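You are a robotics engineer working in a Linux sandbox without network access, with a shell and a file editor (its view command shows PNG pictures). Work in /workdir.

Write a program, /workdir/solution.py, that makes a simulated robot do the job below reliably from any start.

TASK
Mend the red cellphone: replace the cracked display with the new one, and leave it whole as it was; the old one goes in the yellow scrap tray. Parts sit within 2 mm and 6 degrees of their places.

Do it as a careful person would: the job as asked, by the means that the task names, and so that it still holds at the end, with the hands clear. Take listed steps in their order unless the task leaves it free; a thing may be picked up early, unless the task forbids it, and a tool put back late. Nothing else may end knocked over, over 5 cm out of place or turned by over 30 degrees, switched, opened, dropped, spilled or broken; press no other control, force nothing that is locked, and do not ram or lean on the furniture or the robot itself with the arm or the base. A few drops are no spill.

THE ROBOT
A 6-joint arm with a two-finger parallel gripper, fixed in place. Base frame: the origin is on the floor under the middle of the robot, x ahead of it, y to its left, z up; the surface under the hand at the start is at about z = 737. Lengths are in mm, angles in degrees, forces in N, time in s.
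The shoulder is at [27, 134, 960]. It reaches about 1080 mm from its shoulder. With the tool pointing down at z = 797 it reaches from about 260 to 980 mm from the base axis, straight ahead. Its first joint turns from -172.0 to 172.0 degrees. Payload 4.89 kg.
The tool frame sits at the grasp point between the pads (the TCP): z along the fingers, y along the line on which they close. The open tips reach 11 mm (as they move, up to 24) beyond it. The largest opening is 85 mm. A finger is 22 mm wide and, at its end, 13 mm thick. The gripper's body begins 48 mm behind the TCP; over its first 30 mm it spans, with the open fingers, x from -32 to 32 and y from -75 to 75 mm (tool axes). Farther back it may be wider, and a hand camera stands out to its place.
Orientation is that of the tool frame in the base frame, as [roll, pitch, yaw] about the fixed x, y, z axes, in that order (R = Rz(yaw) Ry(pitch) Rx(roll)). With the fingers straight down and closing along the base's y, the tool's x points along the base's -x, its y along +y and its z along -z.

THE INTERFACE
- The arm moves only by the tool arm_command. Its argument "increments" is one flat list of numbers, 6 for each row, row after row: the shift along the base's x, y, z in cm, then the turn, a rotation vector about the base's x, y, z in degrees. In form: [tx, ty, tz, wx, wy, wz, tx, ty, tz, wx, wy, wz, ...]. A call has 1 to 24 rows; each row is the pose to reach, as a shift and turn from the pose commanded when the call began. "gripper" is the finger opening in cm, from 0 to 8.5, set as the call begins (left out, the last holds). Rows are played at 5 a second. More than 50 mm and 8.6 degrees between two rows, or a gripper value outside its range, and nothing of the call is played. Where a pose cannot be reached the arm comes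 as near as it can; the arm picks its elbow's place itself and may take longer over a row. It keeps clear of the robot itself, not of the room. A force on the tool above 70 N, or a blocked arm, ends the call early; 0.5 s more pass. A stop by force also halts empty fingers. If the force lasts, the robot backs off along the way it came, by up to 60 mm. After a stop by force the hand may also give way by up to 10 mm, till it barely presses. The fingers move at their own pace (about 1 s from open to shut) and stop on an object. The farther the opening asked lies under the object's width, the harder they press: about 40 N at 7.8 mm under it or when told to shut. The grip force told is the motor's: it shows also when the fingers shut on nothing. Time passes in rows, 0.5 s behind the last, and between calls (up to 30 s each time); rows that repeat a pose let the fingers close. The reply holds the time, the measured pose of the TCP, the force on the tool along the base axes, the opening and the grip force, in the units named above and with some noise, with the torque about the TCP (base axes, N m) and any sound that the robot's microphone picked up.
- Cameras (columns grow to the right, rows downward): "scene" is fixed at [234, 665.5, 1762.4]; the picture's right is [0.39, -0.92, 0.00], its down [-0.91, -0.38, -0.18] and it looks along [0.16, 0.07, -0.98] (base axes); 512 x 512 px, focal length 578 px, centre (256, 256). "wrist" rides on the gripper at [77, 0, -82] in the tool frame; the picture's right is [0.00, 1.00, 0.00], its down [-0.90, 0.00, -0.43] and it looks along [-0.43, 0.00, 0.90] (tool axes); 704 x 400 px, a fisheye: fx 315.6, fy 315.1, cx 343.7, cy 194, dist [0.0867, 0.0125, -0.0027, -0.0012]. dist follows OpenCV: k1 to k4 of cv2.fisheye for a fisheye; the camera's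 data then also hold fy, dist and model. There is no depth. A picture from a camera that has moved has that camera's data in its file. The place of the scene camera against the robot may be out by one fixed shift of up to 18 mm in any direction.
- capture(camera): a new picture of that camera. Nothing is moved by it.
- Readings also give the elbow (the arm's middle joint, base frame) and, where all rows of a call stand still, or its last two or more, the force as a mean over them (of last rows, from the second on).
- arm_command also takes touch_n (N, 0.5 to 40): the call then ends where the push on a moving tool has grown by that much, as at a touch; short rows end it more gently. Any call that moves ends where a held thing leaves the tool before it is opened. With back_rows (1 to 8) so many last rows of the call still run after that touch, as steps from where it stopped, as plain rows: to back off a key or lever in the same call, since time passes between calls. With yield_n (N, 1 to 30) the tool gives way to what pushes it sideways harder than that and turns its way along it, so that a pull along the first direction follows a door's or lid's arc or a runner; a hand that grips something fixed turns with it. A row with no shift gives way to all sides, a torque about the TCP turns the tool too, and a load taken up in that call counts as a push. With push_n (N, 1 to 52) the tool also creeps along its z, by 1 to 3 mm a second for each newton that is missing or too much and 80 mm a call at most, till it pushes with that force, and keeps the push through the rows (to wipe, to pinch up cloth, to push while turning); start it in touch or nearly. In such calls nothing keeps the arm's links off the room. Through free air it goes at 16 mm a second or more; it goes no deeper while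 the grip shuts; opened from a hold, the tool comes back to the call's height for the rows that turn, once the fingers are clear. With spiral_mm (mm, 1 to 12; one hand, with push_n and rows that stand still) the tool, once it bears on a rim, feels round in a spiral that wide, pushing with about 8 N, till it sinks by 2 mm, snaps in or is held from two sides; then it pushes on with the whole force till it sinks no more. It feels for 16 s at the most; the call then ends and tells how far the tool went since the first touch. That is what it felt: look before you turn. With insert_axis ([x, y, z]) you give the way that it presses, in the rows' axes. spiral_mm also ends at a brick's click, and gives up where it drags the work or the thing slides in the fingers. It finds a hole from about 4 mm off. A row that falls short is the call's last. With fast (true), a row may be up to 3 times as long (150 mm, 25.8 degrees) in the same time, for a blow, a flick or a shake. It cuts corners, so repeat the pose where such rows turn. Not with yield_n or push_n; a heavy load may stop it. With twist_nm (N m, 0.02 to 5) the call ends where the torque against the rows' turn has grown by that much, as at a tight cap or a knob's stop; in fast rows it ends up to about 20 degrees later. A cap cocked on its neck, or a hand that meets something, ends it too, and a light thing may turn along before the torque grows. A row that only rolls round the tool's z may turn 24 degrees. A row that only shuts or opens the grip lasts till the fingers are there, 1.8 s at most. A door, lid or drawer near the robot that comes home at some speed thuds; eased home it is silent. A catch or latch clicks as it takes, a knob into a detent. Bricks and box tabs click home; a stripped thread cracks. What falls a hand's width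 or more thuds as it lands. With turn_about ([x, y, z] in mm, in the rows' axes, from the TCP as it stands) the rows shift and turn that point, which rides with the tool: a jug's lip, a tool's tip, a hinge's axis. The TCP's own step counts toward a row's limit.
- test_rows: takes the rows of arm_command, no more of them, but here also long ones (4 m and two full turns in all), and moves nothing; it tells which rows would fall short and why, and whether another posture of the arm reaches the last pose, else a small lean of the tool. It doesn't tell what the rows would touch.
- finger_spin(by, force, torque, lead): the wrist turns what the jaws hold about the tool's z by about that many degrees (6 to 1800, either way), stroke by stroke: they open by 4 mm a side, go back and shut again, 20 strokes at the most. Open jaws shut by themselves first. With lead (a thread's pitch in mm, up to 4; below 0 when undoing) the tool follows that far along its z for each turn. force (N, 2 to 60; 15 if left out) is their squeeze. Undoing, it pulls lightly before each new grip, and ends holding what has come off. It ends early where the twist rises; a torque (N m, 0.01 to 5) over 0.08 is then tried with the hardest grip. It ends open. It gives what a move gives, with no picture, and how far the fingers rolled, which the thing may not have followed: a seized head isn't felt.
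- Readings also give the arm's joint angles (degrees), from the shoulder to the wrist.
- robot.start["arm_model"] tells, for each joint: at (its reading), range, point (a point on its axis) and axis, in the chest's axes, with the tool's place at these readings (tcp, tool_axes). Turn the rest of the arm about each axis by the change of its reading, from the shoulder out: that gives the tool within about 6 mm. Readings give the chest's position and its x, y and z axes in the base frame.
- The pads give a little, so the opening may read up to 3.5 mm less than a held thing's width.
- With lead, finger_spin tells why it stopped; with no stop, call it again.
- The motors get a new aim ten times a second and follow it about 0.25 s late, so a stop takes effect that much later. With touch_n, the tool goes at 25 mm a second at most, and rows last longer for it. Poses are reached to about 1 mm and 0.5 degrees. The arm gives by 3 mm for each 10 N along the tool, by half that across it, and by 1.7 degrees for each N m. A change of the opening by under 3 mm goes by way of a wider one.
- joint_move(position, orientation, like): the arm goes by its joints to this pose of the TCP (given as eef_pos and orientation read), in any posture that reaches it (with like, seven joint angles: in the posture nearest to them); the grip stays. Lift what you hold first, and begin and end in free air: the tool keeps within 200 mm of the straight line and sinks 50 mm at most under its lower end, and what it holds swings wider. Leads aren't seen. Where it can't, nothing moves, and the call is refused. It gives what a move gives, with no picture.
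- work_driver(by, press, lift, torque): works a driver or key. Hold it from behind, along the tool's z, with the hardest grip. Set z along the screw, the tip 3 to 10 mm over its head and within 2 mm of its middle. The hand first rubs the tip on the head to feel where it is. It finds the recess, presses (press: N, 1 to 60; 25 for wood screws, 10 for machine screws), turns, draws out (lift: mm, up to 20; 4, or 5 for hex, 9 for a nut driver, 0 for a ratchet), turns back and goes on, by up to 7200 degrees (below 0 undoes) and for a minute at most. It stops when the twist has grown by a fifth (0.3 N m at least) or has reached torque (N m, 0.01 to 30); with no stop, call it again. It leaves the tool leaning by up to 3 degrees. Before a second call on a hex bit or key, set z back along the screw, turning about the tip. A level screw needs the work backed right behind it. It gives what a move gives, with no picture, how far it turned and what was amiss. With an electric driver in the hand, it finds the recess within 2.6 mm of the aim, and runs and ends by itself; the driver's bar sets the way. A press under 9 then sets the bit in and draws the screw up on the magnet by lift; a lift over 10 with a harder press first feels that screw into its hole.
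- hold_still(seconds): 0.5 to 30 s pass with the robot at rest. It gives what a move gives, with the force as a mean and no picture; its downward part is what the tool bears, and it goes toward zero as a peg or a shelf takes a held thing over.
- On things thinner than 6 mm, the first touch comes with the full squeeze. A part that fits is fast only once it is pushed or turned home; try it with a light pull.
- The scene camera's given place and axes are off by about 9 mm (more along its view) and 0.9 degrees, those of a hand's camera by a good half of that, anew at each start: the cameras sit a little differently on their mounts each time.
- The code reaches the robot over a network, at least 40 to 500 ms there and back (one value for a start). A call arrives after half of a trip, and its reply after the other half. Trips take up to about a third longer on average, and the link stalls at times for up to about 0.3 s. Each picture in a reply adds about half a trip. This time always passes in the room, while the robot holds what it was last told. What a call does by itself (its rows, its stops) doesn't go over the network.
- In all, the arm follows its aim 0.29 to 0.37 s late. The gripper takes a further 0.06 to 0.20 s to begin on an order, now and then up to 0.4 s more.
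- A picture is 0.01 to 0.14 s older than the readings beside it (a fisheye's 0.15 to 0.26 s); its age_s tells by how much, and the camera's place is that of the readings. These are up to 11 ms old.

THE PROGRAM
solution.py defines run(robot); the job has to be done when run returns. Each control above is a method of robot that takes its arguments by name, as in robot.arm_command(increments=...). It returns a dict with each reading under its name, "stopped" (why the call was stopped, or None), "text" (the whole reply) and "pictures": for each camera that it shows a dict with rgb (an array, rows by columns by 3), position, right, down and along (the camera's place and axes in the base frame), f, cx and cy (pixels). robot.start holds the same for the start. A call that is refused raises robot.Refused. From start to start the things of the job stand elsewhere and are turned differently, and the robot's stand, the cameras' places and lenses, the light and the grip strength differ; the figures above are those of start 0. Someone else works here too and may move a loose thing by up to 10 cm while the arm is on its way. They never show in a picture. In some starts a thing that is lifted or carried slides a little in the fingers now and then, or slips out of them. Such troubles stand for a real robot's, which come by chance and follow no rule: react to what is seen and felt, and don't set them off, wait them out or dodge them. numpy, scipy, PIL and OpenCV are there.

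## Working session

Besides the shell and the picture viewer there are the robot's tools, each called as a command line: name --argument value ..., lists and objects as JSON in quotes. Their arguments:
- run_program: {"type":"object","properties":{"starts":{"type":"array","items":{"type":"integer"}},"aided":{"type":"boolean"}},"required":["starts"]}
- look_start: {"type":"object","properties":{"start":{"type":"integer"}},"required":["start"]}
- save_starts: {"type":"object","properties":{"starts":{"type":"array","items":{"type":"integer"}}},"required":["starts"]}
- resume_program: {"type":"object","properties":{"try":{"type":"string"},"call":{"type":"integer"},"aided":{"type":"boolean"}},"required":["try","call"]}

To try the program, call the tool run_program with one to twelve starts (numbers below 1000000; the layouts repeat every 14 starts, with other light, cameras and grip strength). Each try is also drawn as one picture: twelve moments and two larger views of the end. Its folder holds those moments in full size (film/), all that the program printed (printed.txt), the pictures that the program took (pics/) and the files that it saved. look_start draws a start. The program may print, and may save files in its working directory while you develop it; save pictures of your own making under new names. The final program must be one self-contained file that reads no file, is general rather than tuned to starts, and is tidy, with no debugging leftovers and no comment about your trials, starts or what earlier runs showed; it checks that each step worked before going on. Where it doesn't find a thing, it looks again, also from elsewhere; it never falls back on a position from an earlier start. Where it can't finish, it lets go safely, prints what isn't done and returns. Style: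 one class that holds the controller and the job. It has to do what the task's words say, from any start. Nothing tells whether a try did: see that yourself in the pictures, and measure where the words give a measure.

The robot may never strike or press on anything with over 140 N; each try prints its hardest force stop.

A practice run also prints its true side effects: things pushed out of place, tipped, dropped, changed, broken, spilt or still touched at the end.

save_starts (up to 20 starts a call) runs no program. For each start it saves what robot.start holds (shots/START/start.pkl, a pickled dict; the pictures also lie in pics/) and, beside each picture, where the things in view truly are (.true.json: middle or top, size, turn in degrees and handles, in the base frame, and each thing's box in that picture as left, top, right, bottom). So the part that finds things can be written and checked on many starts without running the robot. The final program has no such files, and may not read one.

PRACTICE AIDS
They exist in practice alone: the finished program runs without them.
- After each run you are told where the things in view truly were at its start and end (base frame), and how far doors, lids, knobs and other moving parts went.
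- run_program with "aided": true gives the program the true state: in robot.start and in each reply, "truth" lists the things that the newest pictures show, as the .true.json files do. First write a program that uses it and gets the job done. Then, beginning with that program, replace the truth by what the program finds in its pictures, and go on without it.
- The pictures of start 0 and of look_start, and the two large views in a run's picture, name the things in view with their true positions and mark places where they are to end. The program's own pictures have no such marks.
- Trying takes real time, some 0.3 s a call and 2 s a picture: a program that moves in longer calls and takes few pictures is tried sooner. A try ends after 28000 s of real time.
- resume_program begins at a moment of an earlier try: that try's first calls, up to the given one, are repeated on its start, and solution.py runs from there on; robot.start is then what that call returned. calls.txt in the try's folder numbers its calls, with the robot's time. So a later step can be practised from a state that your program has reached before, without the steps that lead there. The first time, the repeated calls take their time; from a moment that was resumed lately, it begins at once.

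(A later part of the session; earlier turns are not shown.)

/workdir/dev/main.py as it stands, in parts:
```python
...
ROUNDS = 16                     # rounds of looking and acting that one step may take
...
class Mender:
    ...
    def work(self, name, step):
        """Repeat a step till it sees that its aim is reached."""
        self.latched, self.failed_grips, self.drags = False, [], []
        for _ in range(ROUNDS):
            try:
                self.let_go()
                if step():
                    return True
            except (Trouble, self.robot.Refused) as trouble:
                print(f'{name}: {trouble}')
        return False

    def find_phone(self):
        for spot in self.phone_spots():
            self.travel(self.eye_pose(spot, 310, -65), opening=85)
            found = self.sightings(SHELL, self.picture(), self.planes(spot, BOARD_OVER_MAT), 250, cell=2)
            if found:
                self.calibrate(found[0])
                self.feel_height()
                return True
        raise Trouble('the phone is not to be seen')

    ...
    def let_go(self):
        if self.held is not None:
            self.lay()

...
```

```bash
cd /workdir && python - <<'EOF'
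s=open('dev/main.py').read()
old=s[s.index("        for _ in range(ROUNDS):"):s.index("    def find_phone(self)")]
new='''        rounds = ROUNDS
        while rounds > 0:
            rounds -= 1
            try:
                self.let_go()
                if step():
                    return True
            except (Trouble, self.robot.Refused) as trouble:
                print(f'{name}: {trouble}')
                if isinstance(trouble, Unseen):
                    rounds -= 3
        return False

'''
s=s.replace(old,new)
open('dev/main.py','w').write(s)
EOF
cp dev/main.py solution.py; python -m pyflakes dev/main.py 2>&1 | head; wc -l dev/main.py; sed -n '118,560p' dev/main.py
```

```text
python3.13: No module named pyflakes
989 dev/main.py
NEW = Part('new display', 46, 35, 3, seat=25, play=0.6, rails=None, window=None, outline=outline(
    (-23.05, 22.9, 17.45, 2.5, [(0, 2.1)], LIGHT, 1),
    (-15.7, 20.9, 15.35, 1.5, [(0, 2.35)], LIGHT, -1),
    (-21.9, -17.55, 11.85, 1.5, [(0, 2.35)], RED, 1)))
OLD = NEW._replace(name='cracked display')
OLD_UPSIDE_DOWN = OLD._replace(outline=outline((-23, 23, 17.5, 2.5, [(0, 2.8), (0, 0.3)], LIGHT, 1)))
TRAY = Part('scrap tray', 120, 95, 24, seat=None, play=None, rails=None, window=None, outline=outline(
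    (-60, 60, 47.5, 14, [(-1.1, 24), (-0.1, 22.5), (-4, 0)], YELLOW, 1)))
THINGS = SHELL, BEZEL, NEW, OLD, TRAY

DOWN = pose(turn=(0, 180, 0))   # tool pointing down, with the camera on the -x side
ROUGH_TABLE = 737.0             # first guess of the table's height
BOARD_OVER_MAT = 22.0
BOARD_OVER_HOLDER = 8.0
HOLDER = (70, 37)               # half length and half width
TRAY_FLOOR = 4.0
MAP_RADIUS, MAP_CELL = 260, 2.0
VIEW_RADIUS = 890               # the hand looks from no farther out than this
SPOT_RADIUS = 830               # parts are laid within this, where there is room
STEEP = 35                      # a part that is tilted by more stands rather than lies
ROUNDS = 16                     # rounds of looking and acting that one step may take

# How far a fit may stray from its guess: along x, y, z and about x, y, z.
LEVEL = (15, 15, 15, 0.01, 0.01, 5)
FREE = (5, 5, 5, 10, 10, 5)
RESTING = (5, 5, 0.01, 0.01, 0.01, 5)
MOUNT = (6, 6, 6, 0.6, 0.6, 0.6)


class Trouble(Exception):
    """An action did not work out; its step looks again and goes on from what it sees."""


class Unseen(Trouble):
    """A thing was looked for from all sides and not found."""


class Mender:
    def __init__(self, robot):
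        self.robot = robot
        self.note(robot.start)
        self.aim = self.tool    # commanded pose; self.tool is the measured one
        self.mount = inv(self.tool) @ self.camera_of(robot.start['pictures']['wrist'])
        self.mat = ROUGH_TABLE
        self.phone = None       # frame of the front shell in its place
        self.clutter = None     # map of the places where nothing may be laid
        self.where = {}         # last known pose of each thing
        self.old = OLD          # the cracked display, as it was last seen
        self.held = None        # the part in the hand, its pose there, the opening on it
        self.in_hand = None
        self.span = None
        self.latched = False
        self.failed_grips = []
        self.drags = []

    # ---------------------------------------------------------------- the job

    def run(self):
        steps = (('find the phone', self.find_phone),
                 ('find the new display, the tray and room to work', self.find_supplies),
                 ('take the front shell off', lambda: self.take_off(SHELL)),
                 ('take the bezel off', lambda: self.take_off(BEZEL)),
                 ('take the cracked display out', self.take_out),
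                 ('fit the new display', lambda: self.install(NEW)),
                 ('fit the bezel', lambda: self.install(BEZEL)),
                 ('fit the front shell', lambda: self.install(SHELL)),
                 ('have the cracked display lie in the scrap tray', self.scrap))
        for number, (name, step) in enumerate(steps):
            if not self.work(name, step):
                print('Not done:', '; '.join(name for name, _ in steps[number:]))
                break
        else:
            print('The phone is mended and the cracked display is in the tray.')
        self.work('move the hand clear', self.withdraw)

    def work(self, name, step):
        """Repeat a step till it sees that its aim is reached."""
        self.latched, self.failed_grips, self.drags = False, [], []
        rounds = ROUNDS
        while rounds > 0:
            rounds -= 1
            try:
                self.let_go()
                if step():
                    return True
            except (Trouble, self.robot.Refused) as trouble:
                print(f'{name}: {trouble}')
                if isinstance(trouble, Unseen):
                    rounds -= 3
        return False

    def find_phone(self):
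        for spot in self.phone_spots():
            self.travel(self.eye_pose(spot, 310, -65), opening=85)
            found = self.sightings(SHELL, self.picture(), self.planes(spot, BOARD_OVER_MAT), 250, cell=2)
            if found:
                self.calibrate(found[0])
                self.feel_height()
                return True
        raise Trouble('the phone is not to be seen')

    def find_supplies(self):
        views = list(self.overviews(0))
        self.map_clutter(views)
        for part in (TRAY, NEW):
            if part.name not in self.where:
                self.locate(part, views)
        self.block(self.clutter, self.where[NEW.name], 50, 40)   # its props are too small for the map
        return True

    def take_off(self, part):
        frame = self.locate(part)
        if self.rests(frame, self.mat):
            return True
        self.pick(part, frame)
        self.lay()
        return False

    def take_out(self):
        """Scrap the cracked display. If it falls out of sight, it is looked for again at the end."""
        try:
            return self.scrap()
        except Unseen:
            if self.seated(OLD, self.where[OLD.name]):
                raise
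            return True

    def scrap(self):
        tray = self.locate(TRAY)
        try:
            frame = self.locate(self.old)
        except Unseen:
            self.old = OLD_UPSIDE_DOWN if self.old is OLD else OLD
            frame = self.locate(self.old)
        corners = carry(frame, corners_of(OLD))
        if over(tray, corners, TRAY.length / 2, TRAY.width / 2).all() and corners[:, 2].max() < self.mat + TRAY.height:
            return True
        self.pick(self.old, frame)
        self.lay_in_tray(tray)
        return False

    def install(self, part):
        frame = self.locate(part)
        if self.seated(part, frame):
            if part.rails is None or self.latched:
                return True
            if self.press(part):
                return False
        true_grip = self.pick(part, frame) and self.rests(frame, self.mat)
        if not (true_grip and self.insert(part)):
            self.lay()
        return False

    def withdraw(self):
        x, y, z = self.aim[:3, 3]
        inward = min(SPOT_RADIUS / np.hypot(x, y) - 1, 0)
        self.shift((x * inward, y * inward, max(self.mat + 200 - z, 1)), step=25, opening=85)
        return True

    # ---------------------------------------------------------------- places

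    def home(self, part):
        return self.phone @ pose((part.seat, 0, 0))

    def seated(self, part, frame):
        error = inv(self.home(part)) @ frame
        return norm(error[:2, 3]) < 1.7 and abs(yaw_of(error)) < 3 and self.rests(frame, self.phone[2, 3])

    @staticmethod
    def rests(frame, height):
        return tilt_of(frame) < 3 and -3 < frame[2, 3] - height < 1.8

    def ground(self, points):
        """Height of the mat, the holder or the phone under these points."""
        board = self.phone[2, 3]
        areas = [over(self.phone, points, SHELL.length / 2, SHELL.width / 2), over(self.phone, points, *HOLDER)]
        return np.select(areas, [board, board - BOARD_OVER_HOLDER], self.mat)

    def skyline(self, points, part):
        """Height of the ground with the things on it, but for one part."""
        heights = self.ground(points)
        for other in THINGS:
            if other.name != part.name:
                frame, half = self.where[other.name], np.array([other.length, other.width]) / 2
                hollow = other is TRAY and over(frame, points, *(half - 5))
                top = frame[2, 3] + np.where(hollow, TRAY_FLOOR, other.height)
                heights = np.maximum(heights, top * over(frame, points, *(half + 1)))
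        return heights

    def map_clutter(self, views):
        """Mark all that isn't bare mat, which is told by its colour."""
        total, count = 0, 0
        for view in views:
            levels, seen = self.plan_view(view, flat(self.phone, self.mat), MAP_RADIUS, MAP_CELL)
            total = total + seen[..., None] * levels[..., 1:] / (levels[..., :1] + 10)
            count = count + seen
        colour = total / np.maximum(count, 1)[..., None]
        middle = (slice(len(colour) // 4, -len(colour) // 4),) * 2
        odd = norm(colour - np.median(colour[middle][count[middle] > 0], axis=0), axis=2) > 0.15
        odd = cv2.morphologyEx(np.uint8(odd | (count == 0)), cv2.MORPH_OPEN, np.ones((7, 7), np.uint8))
        labels = cv2.connectedComponents(1 - odd)[1]
        self.clutter = np.uint8(labels != np.argmax(np.bincount(labels[middle].ravel(), 1 - odd[middle].ravel())))
        self.block(self.clutter, self.phone, *HOLDER)

    def cells(self, points):
        """Rows and columns of the clutter map at these points."""
        return np.int32(np.rint((carry(inv(self.phone), points)[..., :2] + MAP_RADIUS) / MAP_CELL))

    def cluttered(self, points):
        return self.clutter[tuple(np.clip(self.cells(points), 0, len(self.clutter) - 1).T)]

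    def block(self, chart, frame, half_length, half_width):
        box = [(x * half_length, y * half_width, 0) for x, y in ((-1, -1), (-1, 1), (1, 1), (1, -1))]
        cv2.fillConvexPoly(chart, self.cells(carry(frame, box))[:, ::-1].copy(), 1)

    def free_spot(self, part):
        """A near place on the mat with room for the part and the fingers, over a clear way."""
        chart = self.clutter.copy()
        for other in THINGS:
            if other.name != part.name:
                self.block(chart, self.where[other.name], other.length / 2 + 5, other.width / 2 + 10)

        def covered(half_length, half_width):
            size = (int(half_width / MAP_CELL) * 2 + 1, int(half_length / MAP_CELL) * 2 + 1)
            return 1 - cv2.blur(np.float32(1 - chart), size, borderType=cv2.BORDER_CONSTANT)

        cells = np.moveaxis(np.indices(chart.shape), 0, -1)
        here = self.cells(self.aim[:3, 3])
        places = carry(self.phone, np.dstack([cells * MAP_CELL - MAP_RADIUS, np.zeros(chart.shape)]))
        cost = MAP_CELL * norm(cells - here, axis=2)
        cost += np.maximum(norm(places[..., :2], axis=2) - SPOT_RADIUS, 0) ** 2 / 15
        cost += 30000 * covered(part.length / 2 + (10 if self.held_across() else 22), part.width / 2 + 26)
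        cost += 200 * covered(part.length / 2 + 25, part.width / 2 + 40)
        under = covered(part.length / 2, part.width / 2)
        for share in np.linspace(0.1, 0.9, 9):
            way = np.clip(np.int32(here + share * (cells - here)), 0, len(chart) - 1)
            cost += 25 * under[way[..., 0], way[..., 1]]
        for cell in self.peaks(cost.max() - cost, 30, 20 / MAP_CELL):
            spot = pose((*places[cell][:2], self.mat), (0, 0, yaw_of(self.phone)))
            if self.reachable(raised(self.laying_pose(spot), 45)):
                return spot
        return flat(self.aim @ self.in_hand, self.mat)

    # ---------------------------------------------------------------- handling

    def feel_height(self):
        """Touch the holder on both sides of the phone; correct all heights by that."""
        opening = SHELL.width + 9
        contact = raised(self.facing(self.phone), finger_reach(opening) - BOARD_OVER_HOLDER)
        self.travel(raised(contact, 22), opening=opening)
        self.settle(raised(contact, 22))
        if not self.touch(38):
            raise Trouble('the holder is not where it was seen')
        error = self.tool[2, 3] - finger_reach(self.opening) + BOARD_OVER_HOLDER - self.phone[2, 3]
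        self.phone = self.where[SHELL.name] = raised(self.phone, error)
        self.mount = pose((0, 0, -error)) @ self.mount
        self.mat = self.phone[2, 3] - BOARD_OVER_MAT
        for part in (BEZEL, OLD):
            self.where[part.name] = self.home(part)

    def grips(self, part, frame):
        """Grips with room for the fingers, best first: the part's pose in the hand, the width between the pads."""
        def hand_at(spot, width):
            hands = [spot @ pose((0, 0, finger_reach(width)), (0, 0, flip)) @ DOWN for flip in (0, 180)]
            return min(hands, key=lambda hand: max(abs(self.twist(at @ hand)) for at in (frame, self.home(part))))

        if self.seated(part, frame):
            return [(inv(hand_at(pose(), part.width)), part.width)]
        sides = [(pose(), part.width, part.length)]
        if part.length < 70 and self.ground(frame[:3, 3]) < self.phone[2, 3]:
            sides.append((pose(turn=(0, 0, 90)), part.length, part.width))
        leans = [lean for lean in range(-72, 73, 12) if abs(lean) < max(tilt_of(frame), 25)]
        options = []
        for (side, width, length), share, lean in product(sides, np.linspace(-0.6, 0.6, 13), leans):
            # The fingertips go as deep as the ground lets them, till the pads cover the part's whole height.
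            spot = side @ pose((length * share, 0, 0), (0, lean, 0))
            beside = np.outer((-1, 1), width / 2 + np.arange(3, 19, 3))
            tips = carry(frame @ spot, grid(np.linspace(-12.5, 12.5, 5), beside))
            blocked = (self.skyline(tips, part) - tips[:, 2]).max()
            spot = spot @ pose((0, 0, max(blocked, -11 * np.sin(np.radians(abs(lean))))))
            face = grid(np.arange(0.5, length) - length / 2, 0, np.linspace(0.05, 0.95, 10) * part.height)
            x, _, z = carry(inv(spot) @ side, face).T
            covered = ((np.abs(x) < 11) & (z > 0)).reshape(-1, 10).mean(1)
            if covered.max() > 0.35 and covered.sum() > 3 and tilt_of(frame @ spot) < 32:
                failures = sum(width == tried and norm(place - (frame @ spot)[:3, 3]) < 5.5
                               for tried, place in self.failed_grips)
                cost = abs(share) * length / 6 + (width > length) + abs(lean) / 24 + 2.5 * failures
                options.append((cost - min(covered.sum(), 22) / 7, inv(hand_at(spot, width)), width))
        return [option[1:] for option in sorted(options, key=lambda option: option[0])]

    def drag(self, part, frame):
        """Hook the shut fingertips into a part's window, or behind its edge, and draw it toward open mat."""
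        span = np.linspace(-1, 1, 15)
        body = carry(frame, grid(span * part.length / 2, span * part.width / 2, part.height))
        room = carry(flat(frame, self.mat), grid(span * (part.length / 2 + 3), span * (part.width / 2 + 20)))
        options = []
        for quarter, distance in product(range(4), (25, 45)):
            side = frame @ pose((0, 0, part.height - 1), (0, 0, 90 * quarter))
            heading = pose(turn=(0, 0, yaw_of(side)))
            if part.window is None:   # the hand leans back, so that the tips' face bears on the edge
                edge = carry(side, (-(part.length, part.width)[quarter % 2] / 2 - 3, 0, 0))
                tips = pose(edge) @ heading @ pose(turn=(0, -12, 0)) @ pose((11, 0, 0))
            else:
                tips = pose(carry(frame, (part.window, 0, part.height - 1))) @ heading
            way = heading[:3, 0] * distance
            finger = carry(tips, grid((-14, 0), (-14, 0, 14)))
            blocked = max((self.skyline(finger, part) - finger[:, 2]).max(), 0)
            swept = np.vstack([points + share * way for points in (body, finger) for share in (0.5, 1)])
            bumped = np.sum(self.skyline(swept, part) > np.maximum(swept[:, 2], self.mat + 12))
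            crowded = np.mean(self.skyline(room + way, part) + 5 * self.cluttered(room + way))
            outward = max(norm((frame[:3, 3] + way)[:2]) - SPOT_RADIUS, 0)
            tries = sum(norm(way - tried) < 15 for tried in self.drags)
            options.append((blocked / 3 + bumped ** 0.5 + crowded + outward / 50 + 1.5 * tries, tips, way))
        _, tips, way = min(options, key=lambda option: option[0])
        self.failed_grips = []
        self.drags.append(way)
        rise = body[:, 2].max() + 6 - tips[2, 3]
        hover = self.facing(tips @ pose((0, 0, finger_reach(0) + rise)))
        self.travel(hover, opening=1)
        self.grip(1)
        self.settle(hover)
        if self.touch(rise + tips[2, 3] - self.mat + 4):
            self.command(np.outer(np.linspace(0, 1, 24) ** 1.5, (*way, 0, 0, 0)), push_n=4, touch_n=15)
            self.where[part.name] = flat(pose(way / 2) @ frame, self.mat)
        self.shift((0, 0, 14), step=4)

    def pick(self, part, frame):
        """Grip and lift a part. Tells whether it is held across its middle, the tips level with its foot."""
        in_phone = self.seated(part, frame)
        resting = in_phone or self.rests(frame, self.mat)
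        if in_phone:
            frame = self.home(part)
        elif tilt_of(frame) < 2:
            frame = flat(frame, frame[2, 3])
        for in_hand, width in self.grips(part, frame) if in_phone or len(self.failed_grips) < 3 else ():
            level = frame @ inv(in_hand)
            if self.reachable(level @ pose((0, 0, -40))):
                break
        else:
            self.drag(part, frame)
            raise Trouble(f'the {part.name} had to be drawn clear')
        self.failed_grips.append((width, carry(level, (0, 0, finger_reach(width)))))
        # The shell is flush with the phone's body, so the tips have to stop above the seam.
        over_seam = part is SHELL and self.ground(frame[:3, 3]) > frame[2, 3] - 2.5 > self.mat + 15
        opening = width + (4.6 if in_phone and not over_seam else 7.5)
        hover = level @ pose((0, 0, -part.height - 4))
        self.travel(hover, opening=opening)
        self.settle(hover)
        if over_seam:
            self.lower(level @ pose((0, 0, -0.9)))
            self.settle(level @ pose((0, 0, -0.9)), tolerance=0.55)
        else:
            self.touch(part.height + (8 if resting else 5.5))
        short = finger_reach(width) - finger_reach(opening) - (inv(level) @ self.tool)[2, 3]
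        if short > 0.75 * part.height:
            raise Trouble(f'the fingers did not get down beside the {part.name}')
        self.grip(width - 5.5)
        if abs(self.opening - width) > 2:
            self.grip(opening)
            raise Trouble(f'the fingers missed the {part.name}')
        shallow = short + in_hand[2, 3] - finger_reach(width)
        true_grip = width == part.width and tilt_of(in_hand) < 1 and abs(shallow) < 1.8 and abs(in_hand[0, 3]) < 12
        in_hand[::2, 3] = (inv(self.tool) @ frame)[::2, 3]
        self.held, self.in_hand, self.span, self.latched = part, in_hand, self.opening, False
        if self.shift((0, 0, 14), step=3, touch_n=25):
            self.release()
            raise Trouble(f'the {part.name} does not come up')
        self.failed_grips = []
        return true_grip

    def held_across(self):
        return abs(self.in_hand[1, 1]) > 0.7

    def look_in_hand(self):
        """Measure how the held part sits between the pads, where it can slide and pitch."""
        slack = (3, 0.3, 3, 0.3, 6, 0.3) if self.held_across() else (0.3, 3, 3, 6, 0.3, 0.3)
        view = self.picture()
        fits = [self.fit(self.held, self.tool @ pose((x, 0, 0)) @ self.in_hand, [view], slack) for x in (0, -4, 4)]
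        frame, quality = max(fits, key=lambda fit: fit[1])
        if quality > 0.5:
            self.in_hand = inv(self.tool) @ frame
        return quality > 0.5

    def lay(self):
        """Lay the held part on the mat, in line with the phone."""
        part = self.held
        for _ in range(3):
            spot, clutter = self.free_spot(part), self.clutter.copy()
            self.block(self.clutter, spot, part.length / 2, part.width / 2)   # stays barred if it doesn't serve
            self.travel(raised(self.laying_pose(spot), 30))
            self.look_in_hand()
            goal = self.laying_pose(spot)
            self.move(raised(goal, 30))
            if not self.move(raised(goal, 7), step=4, touch_n=3):
                self.touch(14)
            if self.tool[2, 3] - goal[2, 3] < 4.5:
                self.clutter = clutter
                break
        self.release()

    def laying_pose(self, spot):
        """The tool's pose that sets the held part on a spot, as flat as a moderate lean allows."""
        goal = spot @ inv(self.in_hand)
        if tilt_of(goal) > 25:
            axis = np.cross(goal[:3, 2], (0, 0, -1))
            goal = pose(spot[:3, 3], axis / norm(axis) * (tilt_of(goal) - 25)) @ pose(-spot[:3, 3]) @ goal
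        tips = grid((-11, 11), (-self.span / 2 - 13, self.span / 2 + 13), finger_reach(self.span))
        lowest = carry(goal, np.vstack([tips, carry(self.in_hand, corners_of(self.held))]))[:, 2].min()
        return raised(goal, spot[2, 3] - lowest)

    def lay_in_tray(self, tray):
        floor = raised(tray, TRAY_FLOOR) @ pose(turn=(0, 0, 90 * self.held_across()))
        goal = min((self.laying_pose(floor @ pose(turn=(0, 0, flip))) for flip in (0, 180)),
                   key=lambda tool: abs(self.twist(tool)))
        self.travel(raised(goal, 45) @ pose((-20, 0, 0)))
        if self.fit(TRAY, tray, [self.picture()], (3, 3, 1, 0.1, 0.1, 2))[1] < 0.45:
            raise Trouble('the tray is not where it was seen')
        self.travel(raised(goal, 7))
        self.touch(14)
        if self.tool[2, 3] - goal[2, 3] > 8:
            raise Trouble('the floor of the tray is not where it was seen')
        self.release()

    def insert(self, part):
        """Set the held part into its seat and let go. Tells whether that worked."""
        square = self.in_hand.copy()
        self.travel(raised(self.home(part) @ inv(square), 14))
        if not self.look_in_hand():
            return False
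        slid = inv(square) @ self.in_hand
        if norm(turn_of(slid)) > 2.5 or abs(slid[2, 3]) > 2 or abs(slid[0, 3]) > 8:
            return False
        # Where the picture and the grip nearly agree, their mean is best; a slide shows only in the picture.
        square[::2, 3] = (self.in_hand[:3, 3] + np.clip((square - self.in_hand)[:3, 3] / 2, -0.6, 0.6))[::2]
        goal = self.home(part) @ inv(square)
        self.settle(raised(goal, 8), tolerance=1)
        self.settle(raised(goal, 5.5), tolerance=0.6)
        self.touch(9)
        # Under a light load, work the part toward its place till it sinks in.
        for nudge in range(24):
            error = (self.tool @ square - self.home(part))[:3, 3]
            sunk = error[2] < part.play
            if self.latched or sunk and abs(error @ goal[:3, 0]) < 0.6:
```

```bash
cd /workdir && cmp dev/main.py solution.py && wc -l solution.py && python -c "import ast;ast.parse(open('solution.py').read())" && sed -n 1,130p solution.py
```

```text
989 solution.py
"""Replace the cracked display of the red cellphone.

The front shell and the bezel come off and wait on the mat, the cracked display
goes into the scrap tray, and the new display, the bezel and the shell go in.
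Things are found by fitting their outlines to pictures of the hand camera, which
is first calibrated on the phone. Heights are found by touch, and the latches are
checked by their sound.

Poses are 4 x 4 matrices in mm and degrees. The frame of a part lies in the middle
of its underside, with z up and x toward the end of the phone that has the display.
"""
from collections import namedtuple
from itertools import product

import cv2
import numpy as np
from numpy.linalg import inv, norm
from scipy.spatial.transform import Rotation

Outline = namedtuple('Outline', 'points outward channel side')
Part = namedtuple('Part', 'name length width height seat play rails window outline')
View = namedtuple('View', 'levels lens tool opening')
Edges = namedtuple('Edges', 'points pixels normals weights seen')


def pose(shift=(0, 0, 0), turn=(0, 0, 0)):
    """The pose with this shift and rotation vector."""
    result = np.eye(4)
    result[:3, :3] = Rotation.from_rotvec(turn, degrees=True).as_matrix()
    result[:3, 3] = shift
    return result


def turn_of(frame):
    return Rotation.from_matrix(frame[:3, :3]).as_rotvec(degrees=True)


def yaw_of(frame):
    return np.degrees(np.arctan2(frame[1, 0], frame[0, 0]))


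def bearing_of(frame):
    return np.degrees(np.arctan2(frame[1, 3], frame[0, 3]))


def tilt_of(frame):
    return np.degrees(np.arccos(min(abs(frame[2, 2]), 1)))


def flat(frame, height):
    """The frame laid level at this height."""
    return pose((*frame[:2, 3], height), (0, 0, yaw_of(frame)))


def raised(frame, by):
    return pose((0, 0, by)) @ frame


def carry(frame, points):
    return np.asarray(points) @ frame[:3, :3].T + frame[:3, 3]


def over(frame, points, half_length, half_width):
    """Which points lie over or under a rectangle around the frame's origin."""
    return (np.abs(carry(inv(frame), points)[..., :2]) < (half_length, half_width)).all(-1)


def grid(xs, ys, zs=0):
    """All points with these coordinates."""
    return np.stack(np.meshgrid(xs, ys, zs, indexing='ij'), -1).reshape(-1, 3)


def corners_of(part):
    return grid((-part.length / 2, part.length / 2), (-part.width / 2, part.width / 2))


def wrap(angle):
    return (angle + 180) % 360 - 180


def finger_reach(opening):
    """How far the fingertips reach beyond the TCP."""
    return np.interp(opening, (0, 20, 35.5, 38.6, 42.6, 48.4, 56.4, 70.2, 85.1),
                     (23.7, 24.2, 23.1, 22.65, 22.15, 21.3, 19.8, 16.2, 10.8))


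def outline(*rectangles):
    """Samples along rectangles (x from, x to, half width, corner, profile, channel, side).

    The profile lists (outward, z) points of the rim's cross section. The side is 1
    where the channel's colour lies inside the rectangle, -1 where it lies outside.
    """
    samples = []
    for x0, x1, half, corner, profile, channel, side in rectangles:
        profile = np.array(profile + profile[-1:] * (4 - len(profile)), float)
        for outward, start, end in (((-1, 0), (x0, -half), (x0, half)), ((1, 0), (x1, -half), (x1, half)),
                                    ((0, -1), (x0, -half), (x1, -half)), ((0, 1), (x0, half), (x1, half))):
            span = np.subtract(end, start)
            for along in np.linspace(corner, norm(span) - corner, int(norm(span) / 2.5)):
                xy = start + span * along / norm(span) + profile[:, :1] * outward
                samples.append((np.c_[xy, profile[:, 1]], (*outward, 0), channel, side))
    return Outline(*map(np.array, zip(*samples)))


LIGHT, RED, YELLOW = range(3)
CHANNELS = np.float32([[1 / 3, 1 / 3, 1 / 3], [1, -1, 0], [0, 1, -1]])

# seat: the part's place along the phone; play: how far above it the part may stop and
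# still be in; rails: the finger opening that presses a latching part home; window: the
# place along the part where the shut fingers fit through it.
SHELL = Part('front shell', 112, 48, 6, seat=0, play=1.2, rails=39, window=-20, outline=outline(
    (-56, 56, 24, 7, [(0, 1.2), (0, 4.6), (-0.3, 5.2), (-1.5, 5.7)], RED, 1),
    (-50, -3, 18.5, 1.5, [(0, 5.7), (0, 5)], RED, -1),
    (7.9, 45.7, 15.4, 1.5, [(0, 5.7), (0, 5)], RED, -1)))
BEZEL = Part('bezel', 46, 38.4, 4, seat=25, play=0.9, rails=30, window=0, outline=outline(
    (-22.95, 22.95, 19.2, 2.5, [(0, 3.3), (0, 2.9)], LIGHT, 1),
    (-20, 20, 15.45, 1.5, [(0, 3.3), (0, 2.9)], LIGHT, -1)))
NEW = Part('new display', 46, 35, 3, seat=25, play=0.6, rails=None, window=None, outline=outline(
    (-23.05, 22.9, 17.45, 2.5, [(0, 2.1)], LIGHT, 1),
    (-15.7, 20.9, 15.35, 1.5, [(0, 2.35)], LIGHT, -1),
    (-21.9, -17.55, 11.85, 1.5, [(0, 2.35)], RED, 1)))
OLD = NEW._replace(name='cracked display')
OLD_UPSIDE_DOWN = OLD._replace(outline=outline((-23, 23, 17.5, 2.5, [(0, 2.8), (0, 0.3)], LIGHT, 1)))
TRAY = Part('scrap tray', 120, 95, 24, seat=None, play=None, rails=None, window=None, outline=outline(
    (-60, 60, 47.5, 14, [(-1.1, 24), (-0.1, 22.5), (-4, 0)], YELLOW, 1)))
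THINGS = SHELL, BEZEL, NEW, OLD, TRAY

DOWN = pose(turn=(0, 180, 0))   # tool pointing down, with the camera on the -x side
ROUGH_TABLE = 737.0             # first guess of the table's height
BOARD_OVER_MAT = 22.0
```

```bash
cd /workdir && sed -n 560,989p solution.py
```

```text
            if self.latched or sunk and abs(error @ goal[:3, 0]) < 0.6:
                self.release()
                return True
            feel = 0 if sunk else nudge // 6 * 0.3
            wish = goal[:3, :2] @ (feel * np.cos(2.4 * nudge), feel * np.sin(2.4 * nudge))
            step = 0.6 * (wish - error)
            step[2] = np.clip(0.3 * (self.load - (1 if sunk else 2.5)), -1, 1.5)
            self.shift(step, hold=3)
        return False

    def press(self, part):
        """Press a part home by its side rails. Tells whether it snapped in."""
        top = raised(self.facing(self.home(part)), part.height + finger_reach(part.rails))
        self.travel(raised(top, 6), opening=part.rails)
        self.settle(raised(top, 5), tolerance=0.7)
        self.touch(8)
        if self.tool[2, 3] - top[2, 3] < 2:
            for _ in range(8):
                if self.latched or self.load > 15:
                    break
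                self.shift((0, 0, -1), step=0.5, hold=3)
        self.move(raised(top, 10), step=4)
        return self.latched

    def release(self):
        part, self.held = self.held, None
        self.where[part.name] = self.tool @ self.in_hand
        self.grip(self.span + 5.5)
        self.shift((0, 0, 14), step=4)

    def let_go(self):
        if self.held is not None:
            self.lay()

    # ---------------------------------------------------------------- finding things

    def phone_spots(self):
        """Where to look for the phone: red on blue in the scene picture, then all along the table."""
        picture = self.robot.capture(camera='scene')['pictures']['scene']
        view = self.view_of(picture, self.camera_of(picture) @ inv(self.mount))
        cell, radius = 5, 950
        levels, seen = self.plan_view(view, pose((0, 0, self.mat + BOARD_OVER_MAT)), radius, cell)
        red = np.clip(levels[..., RED] - 2 * np.abs(levels[..., YELLOW]), 0, None) * seen
        blue = np.clip(np.minimum(-levels[..., RED], -levels[..., YELLOW]), 0, None) * seen
        score = cv2.GaussianBlur(red, (0, 0), 15 / cell) * cv2.GaussianBlur(blue, (0, 0), 25 / cell)
        spots = [np.multiply(peak, cell) - radius for peak in self.peaks(score, 3, 120 // cell)]
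        spots += [650 * np.array([np.cos(angle), np.sin(angle)]) for angle in np.radians((0, 30, 60, -30, -60))]
        return [pose((*spot, self.mat), (0, 0, np.degrees(np.arctan2(*spot[::-1]))))
                for spot in spots if 300 < norm(spot) < radius]

    def calibrate(self, guess):
        """Fit the phone's pose and the camera's mount to views from all round the phone."""
        views, own = [], []
        twist = self.twist(self.facing(guess))
        turns = [np.clip(twist - np.copysign(by, twist), -130, 130) - twist for by in (180, 90)]
        for turn, side, height in ((turns[0], 0, 75), (turns[1], 0, 65), (0, 75, 80), (0, -75, 80), (0, 0, 55)):
            spot = self.facing(raised(guess, SHELL.height))
            self.travel(spot @ pose(turn=(0, 0, -turn)) @ pose((-22, side, -height)), hold=2)
            views.append(self.picture())
            found = self.sightings(SHELL, views[-1], [pose(guess[:3, 3])], 40, cell=2)
            if not found:
                raise Trouble('the phone is not where it was seen')
            own.append(found[0])
            guess = flat(found[0], found[0][2, 3])
        mount = self.mount
        self.phone, quality = self.fit(SHELL, guess, views, LEVEL, (20, 4, 2, 1.5, 1.5), own)
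        if quality < 0.8:
            self.mount = mount
            raise Trouble('the views of the phone disagree')
        self.phone = flat(self.phone, self.phone[2, 3])
        self.mat = self.phone[2, 3] - BOARD_OVER_MAT

    def overviews(self, turn):
        """Pictures that together show the mat around the phone."""
        for ahead in (-95, 80):
            self.travel(self.facing(flat(self.phone, self.mat) @ pose(turn=(0, 0, turn)))
                        @ pose((-ahead, 0, -240)), opening=85, hold=2)
            yield self.picture()

    def locate(self, part, views=()):
        """Measure a thing's pose: where it was last, or else wherever other views show it."""
        def guesses():
            if part.name in self.where:
                yield self.where[part.name]
            cell = 2 if part.length > 100 else 1
            for view in views:
                yield from self.sightings(part, view, self.planes(self.phone, 2), MAP_RADIUS, cell)
            for turn in (0, 90):
                for view in self.overviews(turn):
                    yield from self.sightings(part, view, self.planes(self.phone, 2), MAP_RADIUS, cell)
                    if part is not TRAY:
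                        yield from self.sightings(part, view, self.planes(self.phone, 13, 25), 100, cell)
                if turn == 0 and part is not TRAY and part.name in self.where:
                    yield from self.slopes(self.where[part.name])

        for guess in guesses():
            frame = self.inspect(part, guess)
            if frame is not None:
                if part is BEZEL and frame[:3, 0] @ self.where[part.name][:3, 0] < 0:
                    frame = frame @ pose(turn=(0, 0, 180))   # its two ends look alike
                self.where[part.name] = frame
                return frame
        raise Unseen(f'the {part.name} is not to be seen')

    def slopes(self, near):
        """Where a part that fell near this place may stand, leaning on a rim of the holder or the tray."""
        rims = ((raised(self.phone, -BOARD_OVER_HOLDER), HOLDER, (62,)),
                (raised(self.where[TRAY.name], TRAY.height), (TRAY.length / 2, TRAY.width / 2), (62, -62)))
        for (rim, half, angles), quarter in product(rims, range(4)):
            side, (ahead, across) = rim @ pose(turn=(0, 0, 90 * quarter)), np.roll(half, quarter)
            x, y, _ = carry(inv(side), near[:3, 3])
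            if abs(x - ahead) < 45 and abs(y) < across + 30:
                yield from (side @ pose((ahead, y, 0), (0, angle, 0)) for angle in angles)

    def inspect(self, part, guess):
        """The pose of a thing near a guess, from two close views; None if it isn't there."""
        def view_from(side):
            self.travel(self.eye_pose(guess, part.height + 35 + 0.45 * part.length, 22, side), opening=85, hold=2)
            return self.picture()

        views = [view_from(35)]
        frame, quality = self.fit(part, guess, views, (5, 5, 1, 10, 10, 5))
        if quality < 0.7:
            planes = self.planes(guess, 0) if part is TRAY else self.planes(guess, 1, 7, 15, 25)
            if tilt_of(guess) > STEEP:
                planes += [guess @ pose(turn=(0, by, 0)) for by in (-18, 0, 18)]
            frame = next(iter(self.sightings(part, views[0], planes, 60, 1)), None)
            if frame is None:
                return None
        guess = frame
        views.append(view_from(-35))
        frame, quality = self.fit_either_end(part, guess, views)
        if quality < 0.7 or not self.is_this_one(part, frame, views):
            return None
        ground = self.ground(frame[:3, 3])
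        if self.rests(frame, ground):
            return self.fit(part, flat(frame, ground), views, RESTING, (3, 2, 1.5))[0]
        return frame

    def fit_either_end(self, part, guess, views):
        ends = pose(), pose(turn=(0, 0, 180)), pose((5, 0, 0), (0, 0, 180))
        return max((self.fit(part, guess @ end, views, FREE) for end in ends), key=lambda fit: fit[1])

    def is_this_one(self, part, frame, views):
        """Tell the displays apart: a back is plain white, and thin bright lines run over cracked glass."""
        if part.name not in (OLD.name, NEW.name):
            return True
        whiteness, lines = [], []
        for view in views:
            glass = self.plan_view(view, frame @ pose((3, 0, part.height)), 11, 0.4)[0][..., LIGHT]
            ridges = cv2.morphologyEx(cv2.GaussianBlur(glass, (0, 0), 1), cv2.MORPH_TOPHAT, np.ones((7, 7), np.uint8))
            whiteness.append(np.percentile(glass, 5) / np.median(view.levels[..., LIGHT]))
            lines.append(np.percentile(ridges, 93))
        return np.mean(whiteness) > 0.92 if part is OLD_UPSIDE_DOWN else (np.mean(lines) > 9) == (part is OLD)

    def eye_pose(self, frame, height, ahead, side=0):
        if tilt_of(frame) > STEEP:   # it is seen from the side that it faces
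            x, y, _ = frame[:3, 2]
            frame = pose(frame[:3, 3] + (100 * x, 100 * y, 0), (0, 0, np.degrees(np.arctan2(x, -y))))
            side /= 2
        eye = self.facing(flat(frame, frame[2, 3])) @ pose((-ahead, 0, -height))
        eye[:2, 3] *= min(VIEW_RADIUS / norm(eye[:2, 3]), 1)
        return eye @ pose((0, side, 0))

    # ---------------------------------------------------------------- seeing

    @staticmethod
    def camera_of(picture):
        camera = pose(picture['position'])
        axes = np.column_stack([picture['right'], picture['down'], picture['along']])
        camera[:3, :3] = Rotation.from_matrix(axes).as_matrix()
        return camera

    @staticmethod
    def view_of(picture, tool, opening=None):
        return View(np.float32(picture['rgb']) @ CHANNELS.T, picture, tool, opening)

    def picture(self):
        return self.view_of(self.robot.capture(camera='wrist')['pictures']['wrist'], self.tool, self.opening)

    def project(self, view, points):
        lens = view.lens
        local = carry(inv(view.tool @ self.mount), points)
        off_axis = np.hypot(local[..., 0], local[..., 1]) + 1e-9
        angle = np.arctan2(off_axis, local[..., 2])
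        if lens.get('model') == 'fisheye':
            spread = angle * np.polyval([*lens['dist'][::-1], 1], np.minimum(angle, 1.4) ** 2)
        else:
            spread = np.tan(np.minimum(angle, 1.5))
        focal = lens['f'], lens.get('fy', lens['f'])
        return local[..., :2] * (spread / off_axis)[..., None] * focal + (lens['cx'], lens['cy'])

    def visible(self, view, points):
        """Which points lie in the picture and not behind the fingers."""
        pixels = self.project(view, points)
        rows, columns = view.levels.shape[:2]
        inside = ((pixels > 4) & (pixels < (columns - 5, rows - 16))).all(-1)
        if view.opening is None:
            return inside
        eye = self.mount[:3, 3]
        ray = carry(inv(view.tool), points) - eye
        ahead = np.maximum(-ray[..., 0], 1e-6)
        enters, leaves = (eye[0] - 13) / ahead, np.minimum((eye[0] + 13) / ahead, 1)
        hidden = ((enters < 1) & (eye[2] + enters * ray[..., 2] < finger_reach(view.opening) + 2)
                  & (np.abs(eye[1] + leaves * ray[..., 1]) > view.opening / 2 + 1.5))
        return inside & ~hidden

    def plan_view(self, view, frame, radius, cell):
        """The picture redrawn on a square of the frame's xy plane, and which cells it shows."""
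        span = np.arange(-radius, radius + cell / 2, cell)
        points = carry(frame, np.stack(np.meshgrid(span, span, [0], indexing='ij'), -1)[:, :, 0])
        pixels = np.float32(self.project(view, points))
        levels = cv2.remap(view.levels, pixels[..., 0], pixels[..., 1], cv2.INTER_LINEAR,
                           borderMode=cv2.BORDER_REPLICATE)
        return levels, self.visible(view, points)

    @staticmethod
    def peaks(score, count, apart):
        score = np.float32(score).copy()
        for _ in range(count):
            row, column = np.unravel_index(np.argmax(score), score.shape)
            yield row, column
            cv2.circle(score, (int(column), int(row)), int(apart), 0, -1)

    def planes(self, near, *heights):
        return [pose((*near[:2, 3], self.mat + height)) for height in heights]

    def sightings(self, part, view, planes, radius, cell):
        """Poses at which a part's outline fits one picture, best first."""
        fits = [self.fit(part, guess, [view], FREE, (6, 4, 3, 2, 1.5))
                for plane in planes for guess in self.search(part, view, plane, radius, cell)]
        return [frame for frame, quality in sorted(fits, key=lambda fit: -fit[1]) if quality > 0.7]

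    def search(self, part, view, plane, radius, cell):
        """Slide and turn a part's outline over a plane; give the best matches."""
        points, outward, channels, sides = part.outline
        margin = int(np.hypot(part.length, part.width) / 2 / cell) + 2
        half = int(radius / cell)
        levels, seen = self.plan_view(view, plane @ pose((0, 0, part.height)), (half + margin) * cell, cell)
        rises = np.stack(np.gradient(cv2.GaussianBlur(levels, (0, 0), 0.9), axis=(0, 1)))
        rises *= seen[..., None] / (np.hypot(*rises) + 2)
        rises = np.ascontiguousarray(np.moveaxis(rises, 3, 1))
        size = 2 * half + 1
        best, best_yaw = np.zeros((2, size, size), np.float32)
        for yaw in range(0, 360, 4):
            turned = pose(turn=(0, 0, yaw))
            fields = np.tensordot(np.float32(turned[:2, :2].T), rises, 1)
            cells = np.int32(np.rint(carry(turned, points[:, 0]) / cell)) + margin
            score = np.zeros_like(best)
            for (row, column, _), out, channel, side in zip(cells, outward, channels, sides):
                patch = fields[abs(out[1]), channel, row:row + size, column:column + size]
                (np.subtract if side * out.sum() > 0 else np.add)(score, patch, out=score)
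            best_yaw[score > best] = yaw
            best = np.maximum(best, score)
        return [plane @ pose(((row - half) * cell, (column - half) * cell, 0), (0, 0, best_yaw[row, column]))
                for row, column in self.peaks(best, 5, 12 / cell)]

    def edges(self, part, frame, view, reach):
        """For each sample of the outline, the matching edge within so many pixels."""
        local, outward, channels, sides = part.outline
        index = np.arange(len(local))
        points, outward = carry(frame, local), outward @ frame[:3, :3].T
        pixels = self.project(view, points)
        along = self.project(view, points[:, 0] + np.cross(frame[:3, 2], outward)) - pixels[:, 0]
        along /= norm(along, axis=1, keepdims=True) + 1e-9
        normals = along[:, ::-1] * (1, -1)
        normals *= np.sign(np.sum(normals * (self.project(view, points[:, 0] + outward) - pixels[:, 0]), 1))[:, None]
        rim = np.argmax(sides[:, None] * np.sum(pixels * normals[:, None], 2), 1)
        pixels = pixels[index, rim]
        steps = np.arange(-reach - 0.5, reach + 0.51, 0.25)
        taps = (pixels[:, None, None] + steps[:, None, None] * normals[:, None, None]
                + np.arange(-2, 3)[:, None] * along[:, None, None])
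        taps = np.float32(taps.reshape(len(local), -1, 2))
        levels = cv2.remap(view.levels, taps[..., 0], taps[..., 1], cv2.INTER_CUBIC)[index, :, channels]
        levels = levels.reshape(len(local), len(steps), -1).mean(2)
        slope = sides[:, None] * (levels[:, :-4] - levels[:, 4:])
        before, peak, after, steps = slope[:, :-2], slope[:, 1:-1], slope[:, 2:], steps[3:-3]
        score = ((peak >= before) & (peak > after) & (peak > 3)) * np.abs(peak) * np.exp(-2 * (steps / reach) ** 2)
        best = np.argmax(score, 1)
        before, peak, after = before[index, best], peak[index, best], after[index, best]
        seen = self.visible(view, points[index, rim])
        weights = seen * (score[index, best] > 0) * np.clip(peak / 15, 0, 1)
        offsets = (weights > 0) * (steps[best] + (before - after) / 8 / np.minimum(before - 2 * peak + after, -1e-6))
        return Edges(local[index, rim], pixels + offsets[:, None] * normals, normals, weights, seen)

    def fit(self, part, guess, views, slack, reaches=(10, 7, 5, 3, 2, 1.5, 1.5), own=None):
        """Fit a part's pose to pictures; give it with the share of the outline that agrees.

        With the pose that each view shows on its own, the camera's mount is fitted too.
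        """
        slack = np.array(slack + MOUNT if own else slack, float)
        mount, calibrating = self.mount, bool(own)

        def place(state):
            change = state * slack
            if calibrating:
                self.mount = mount @ pose(change[6:9], change[9:])
            return guess @ pose(change[:3], change[3:6])

        def errors(state):
            frame = place(state)
            return np.concatenate([np.sum((self.project(view, carry(frame, e.points)) - e.pixels) * e.normals, 1)
                                   for view, e in zip(views, found)])

        state = np.zeros(len(slack))
        for reach in reaches:
            frames = own or [place(state)] * len(views)
            found = [self.edges(part, frame, view, 2 if own else reach) for frame, view in zip(frames, views)]
            own = None
            weights, error = np.concatenate([e.weights for e in found]), errors(state)
            slopes = np.column_stack([(errors(state + d) - error) / 1e-3 for d in np.eye(len(state)) * 1e-3])
            step = np.zeros(len(state))
            for scale in reach * np.array([1, 0.6, 0.4, 0.3, 0.3]):
                weighted = slopes.T * weights / (1 + ((error + slopes @ step) / scale) ** 2) ** 2
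                step = -np.linalg.solve(weighted @ slopes + np.eye(len(state)), weighted @ error + state)
            state = state + step
        agree = np.sum(weights * (np.abs(errors(state)) < 1.2))
        return place(state), agree / max(sum(e.seen.sum() for e in found), 0.6 * len(weights))

    # ---------------------------------------------------------------- moving

    def note(self, reply):
        self.tool = pose(reply['eef_pos'])
        self.tool[:3, :3] = Rotation.from_euler('xyz', reply['orientation'], degrees=True).as_matrix()
        self.opening = reply['opening']
        self.load = reply.get('mean force', reply['force'])[2]

    def command(self, rows, opening=None, **options):
        """Play rows of (shift, turn). Tells whether a touch ended them."""
        if opening is not None:
            options['gripper'] = opening / 10
        rows = np.array(rows, float)
        reply = self.robot.arm_command(increments=self.increments(rows), **options)
        self.note(reply)
        stopped, fell_short = reply['stopped'], 'out of reach' in reply['text']
        aim = pose(turn=rows[-1, 3:]) @ self.aim
        aim[:3, 3] = self.aim[:3, 3] + rows[-1, :3]
        if norm(turn_of(aim @ inv(self.tool))) > 0.9:
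            aim[:3, :3] = self.tool[:3, :3]
        self.aim = self.tool if stopped or fell_short or 'push_n' in options else aim
        heard = str(reply.get('heard', ''))
        if 'snap' in heard or 'pop' in heard:
            self.latched = heard.rfind('snap') > heard.rfind('pop')
        if self.held is not None and (self.opening < self.span - 2.5 or 'left the tool' in (stopped or '')):
            part, self.held = self.held, None
            fallen = self.tool @ self.in_hand
            self.where[part.name] = flat(fallen, self.ground(fallen[:3, 3]))
            raise Trouble(f'the {part.name} slipped out of the fingers')
        if fell_short or stopped and 'touch_n' not in options:
            raise Trouble(stopped or 'the arm does not reach that far')
        return bool(stopped)

    @staticmethod
    def increments(rows):
        return np.divide(rows, (10, 10, 10, 1, 1, 1)).ravel().tolist()

    def grip(self, opening):
        self.command(np.zeros((3, 6)), opening)

    def shift(self, by, step=20, hold=0, **options):
        count = max(1, int(np.ceil(norm(by) / step)))
        shares = np.minimum(np.arange(1, count + hold + 1) / count, 1)
        return self.command(np.outer(shares, (*by, 0, 0, 0)), **options)

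    def touch(self, depth):
        """Creep along the fingers till something is felt."""
        return self.shift(self.tool[:3, 2] * depth, step=max(0.8, depth / 23), touch_n=2)

    @staticmethod
    def twist(tool):
        """How far the wrist is turned from its middle, where the camera is toward the base."""
        return wrap(yaw_of(tool @ DOWN) - bearing_of(tool))

    def facing(self, frame):
        """The tool pointing down on a frame, in line with it, with the wrist the less turned."""
        return min((frame @ pose(turn=(0, 0, flip)) @ DOWN for flip in (0, 180)), key=lambda t: abs(self.twist(t)))

    def way_to(self, goal):
        """Shift, lean and spin about the fingers that lead to a pose and keep the wrist within its range."""
        spin = self.twist(self.aim) - self.twist(goal) + wrap(bearing_of(self.aim) - bearing_of(goal))
        spin = spin * self.aim[:3, 2]
        return (goal - self.aim)[:3, 3], turn_of(goal @ inv(pose(turn=spin) @ self.aim)), spin

    def reachable(self, goal):
        row = np.concatenate(self.way_to(goal)[:2])
        return 'every row is in reach' in self.robot.test_rows(increments=self.increments(row))['text']

    def move(self, goal, step=20, hold=1, **options):
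        """Go straight to a pose. Tells whether a touch ended the move."""
        shift, lean, spin = self.way_to(goal)
        count = max(1, int(np.ceil(max(norm(shift) / step, (norm(spin) + norm(lean)) / 7.5))))
        path = [pose(shift * share, lean * share) @ pose(turn=spin * share)
                for share in np.minimum(np.arange(count + hold + 1) / count, 1)]
        for start in range(0, count + hold, 20):
            first, *others = path[start:start + 21]
            if self.command([(*(point - first)[:3, 3], *turn_of(point @ inv(first))) for point in others], **options):
                return True
        return False

    def lower(self, goal):
        if self.move(goal, step=4, touch_n=4):
            raise Trouble('something is in the way')

    def settle(self, goal, tolerance=0.8):
        """Go to a near pose and repeat that till the arm is measured there."""
        for _ in range(10):
            if np.abs(goal[:3, 3] - self.tool[:3, 3]).max() < tolerance:
                return
            lag = (self.tool - self.aim)[:3, 3]
            self.aim = pose(0.15 * lag) @ self.aim
            self.move(pose(-0.35 * lag) @ goal, step=4)

    def travel(self, goal, opening=None, hold=1):
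        """Go to a pose by a way that clears the phone and the tray."""
        def clear(tool):
            hanging = 0 if self.held is None else carry(self.in_hand, corners_of(self.held))[:, 2].max()
            return self.mat + BOARD_OVER_MAT + max(36, hanging + 10) + max(tilt_of(tool), tilt_of(goal))

        if self.aim[2, 3] < clear(self.tool) - 1:
            self.shift((0, 0, clear(self.tool) - self.aim[2, 3]), step=10)
        lift = max(clear(goal) - goal[2, 3], 0)
        self.move(raised(goal, lift), step=40 if self.held is None else 18, hold=hold, opening=opening)
        if lift > 0:
            if lift > 6:
                self.settle(raised(goal, lift), tolerance=1.5)
            self.lower(goal)


def run(robot):
    Mender(robot).run()
```

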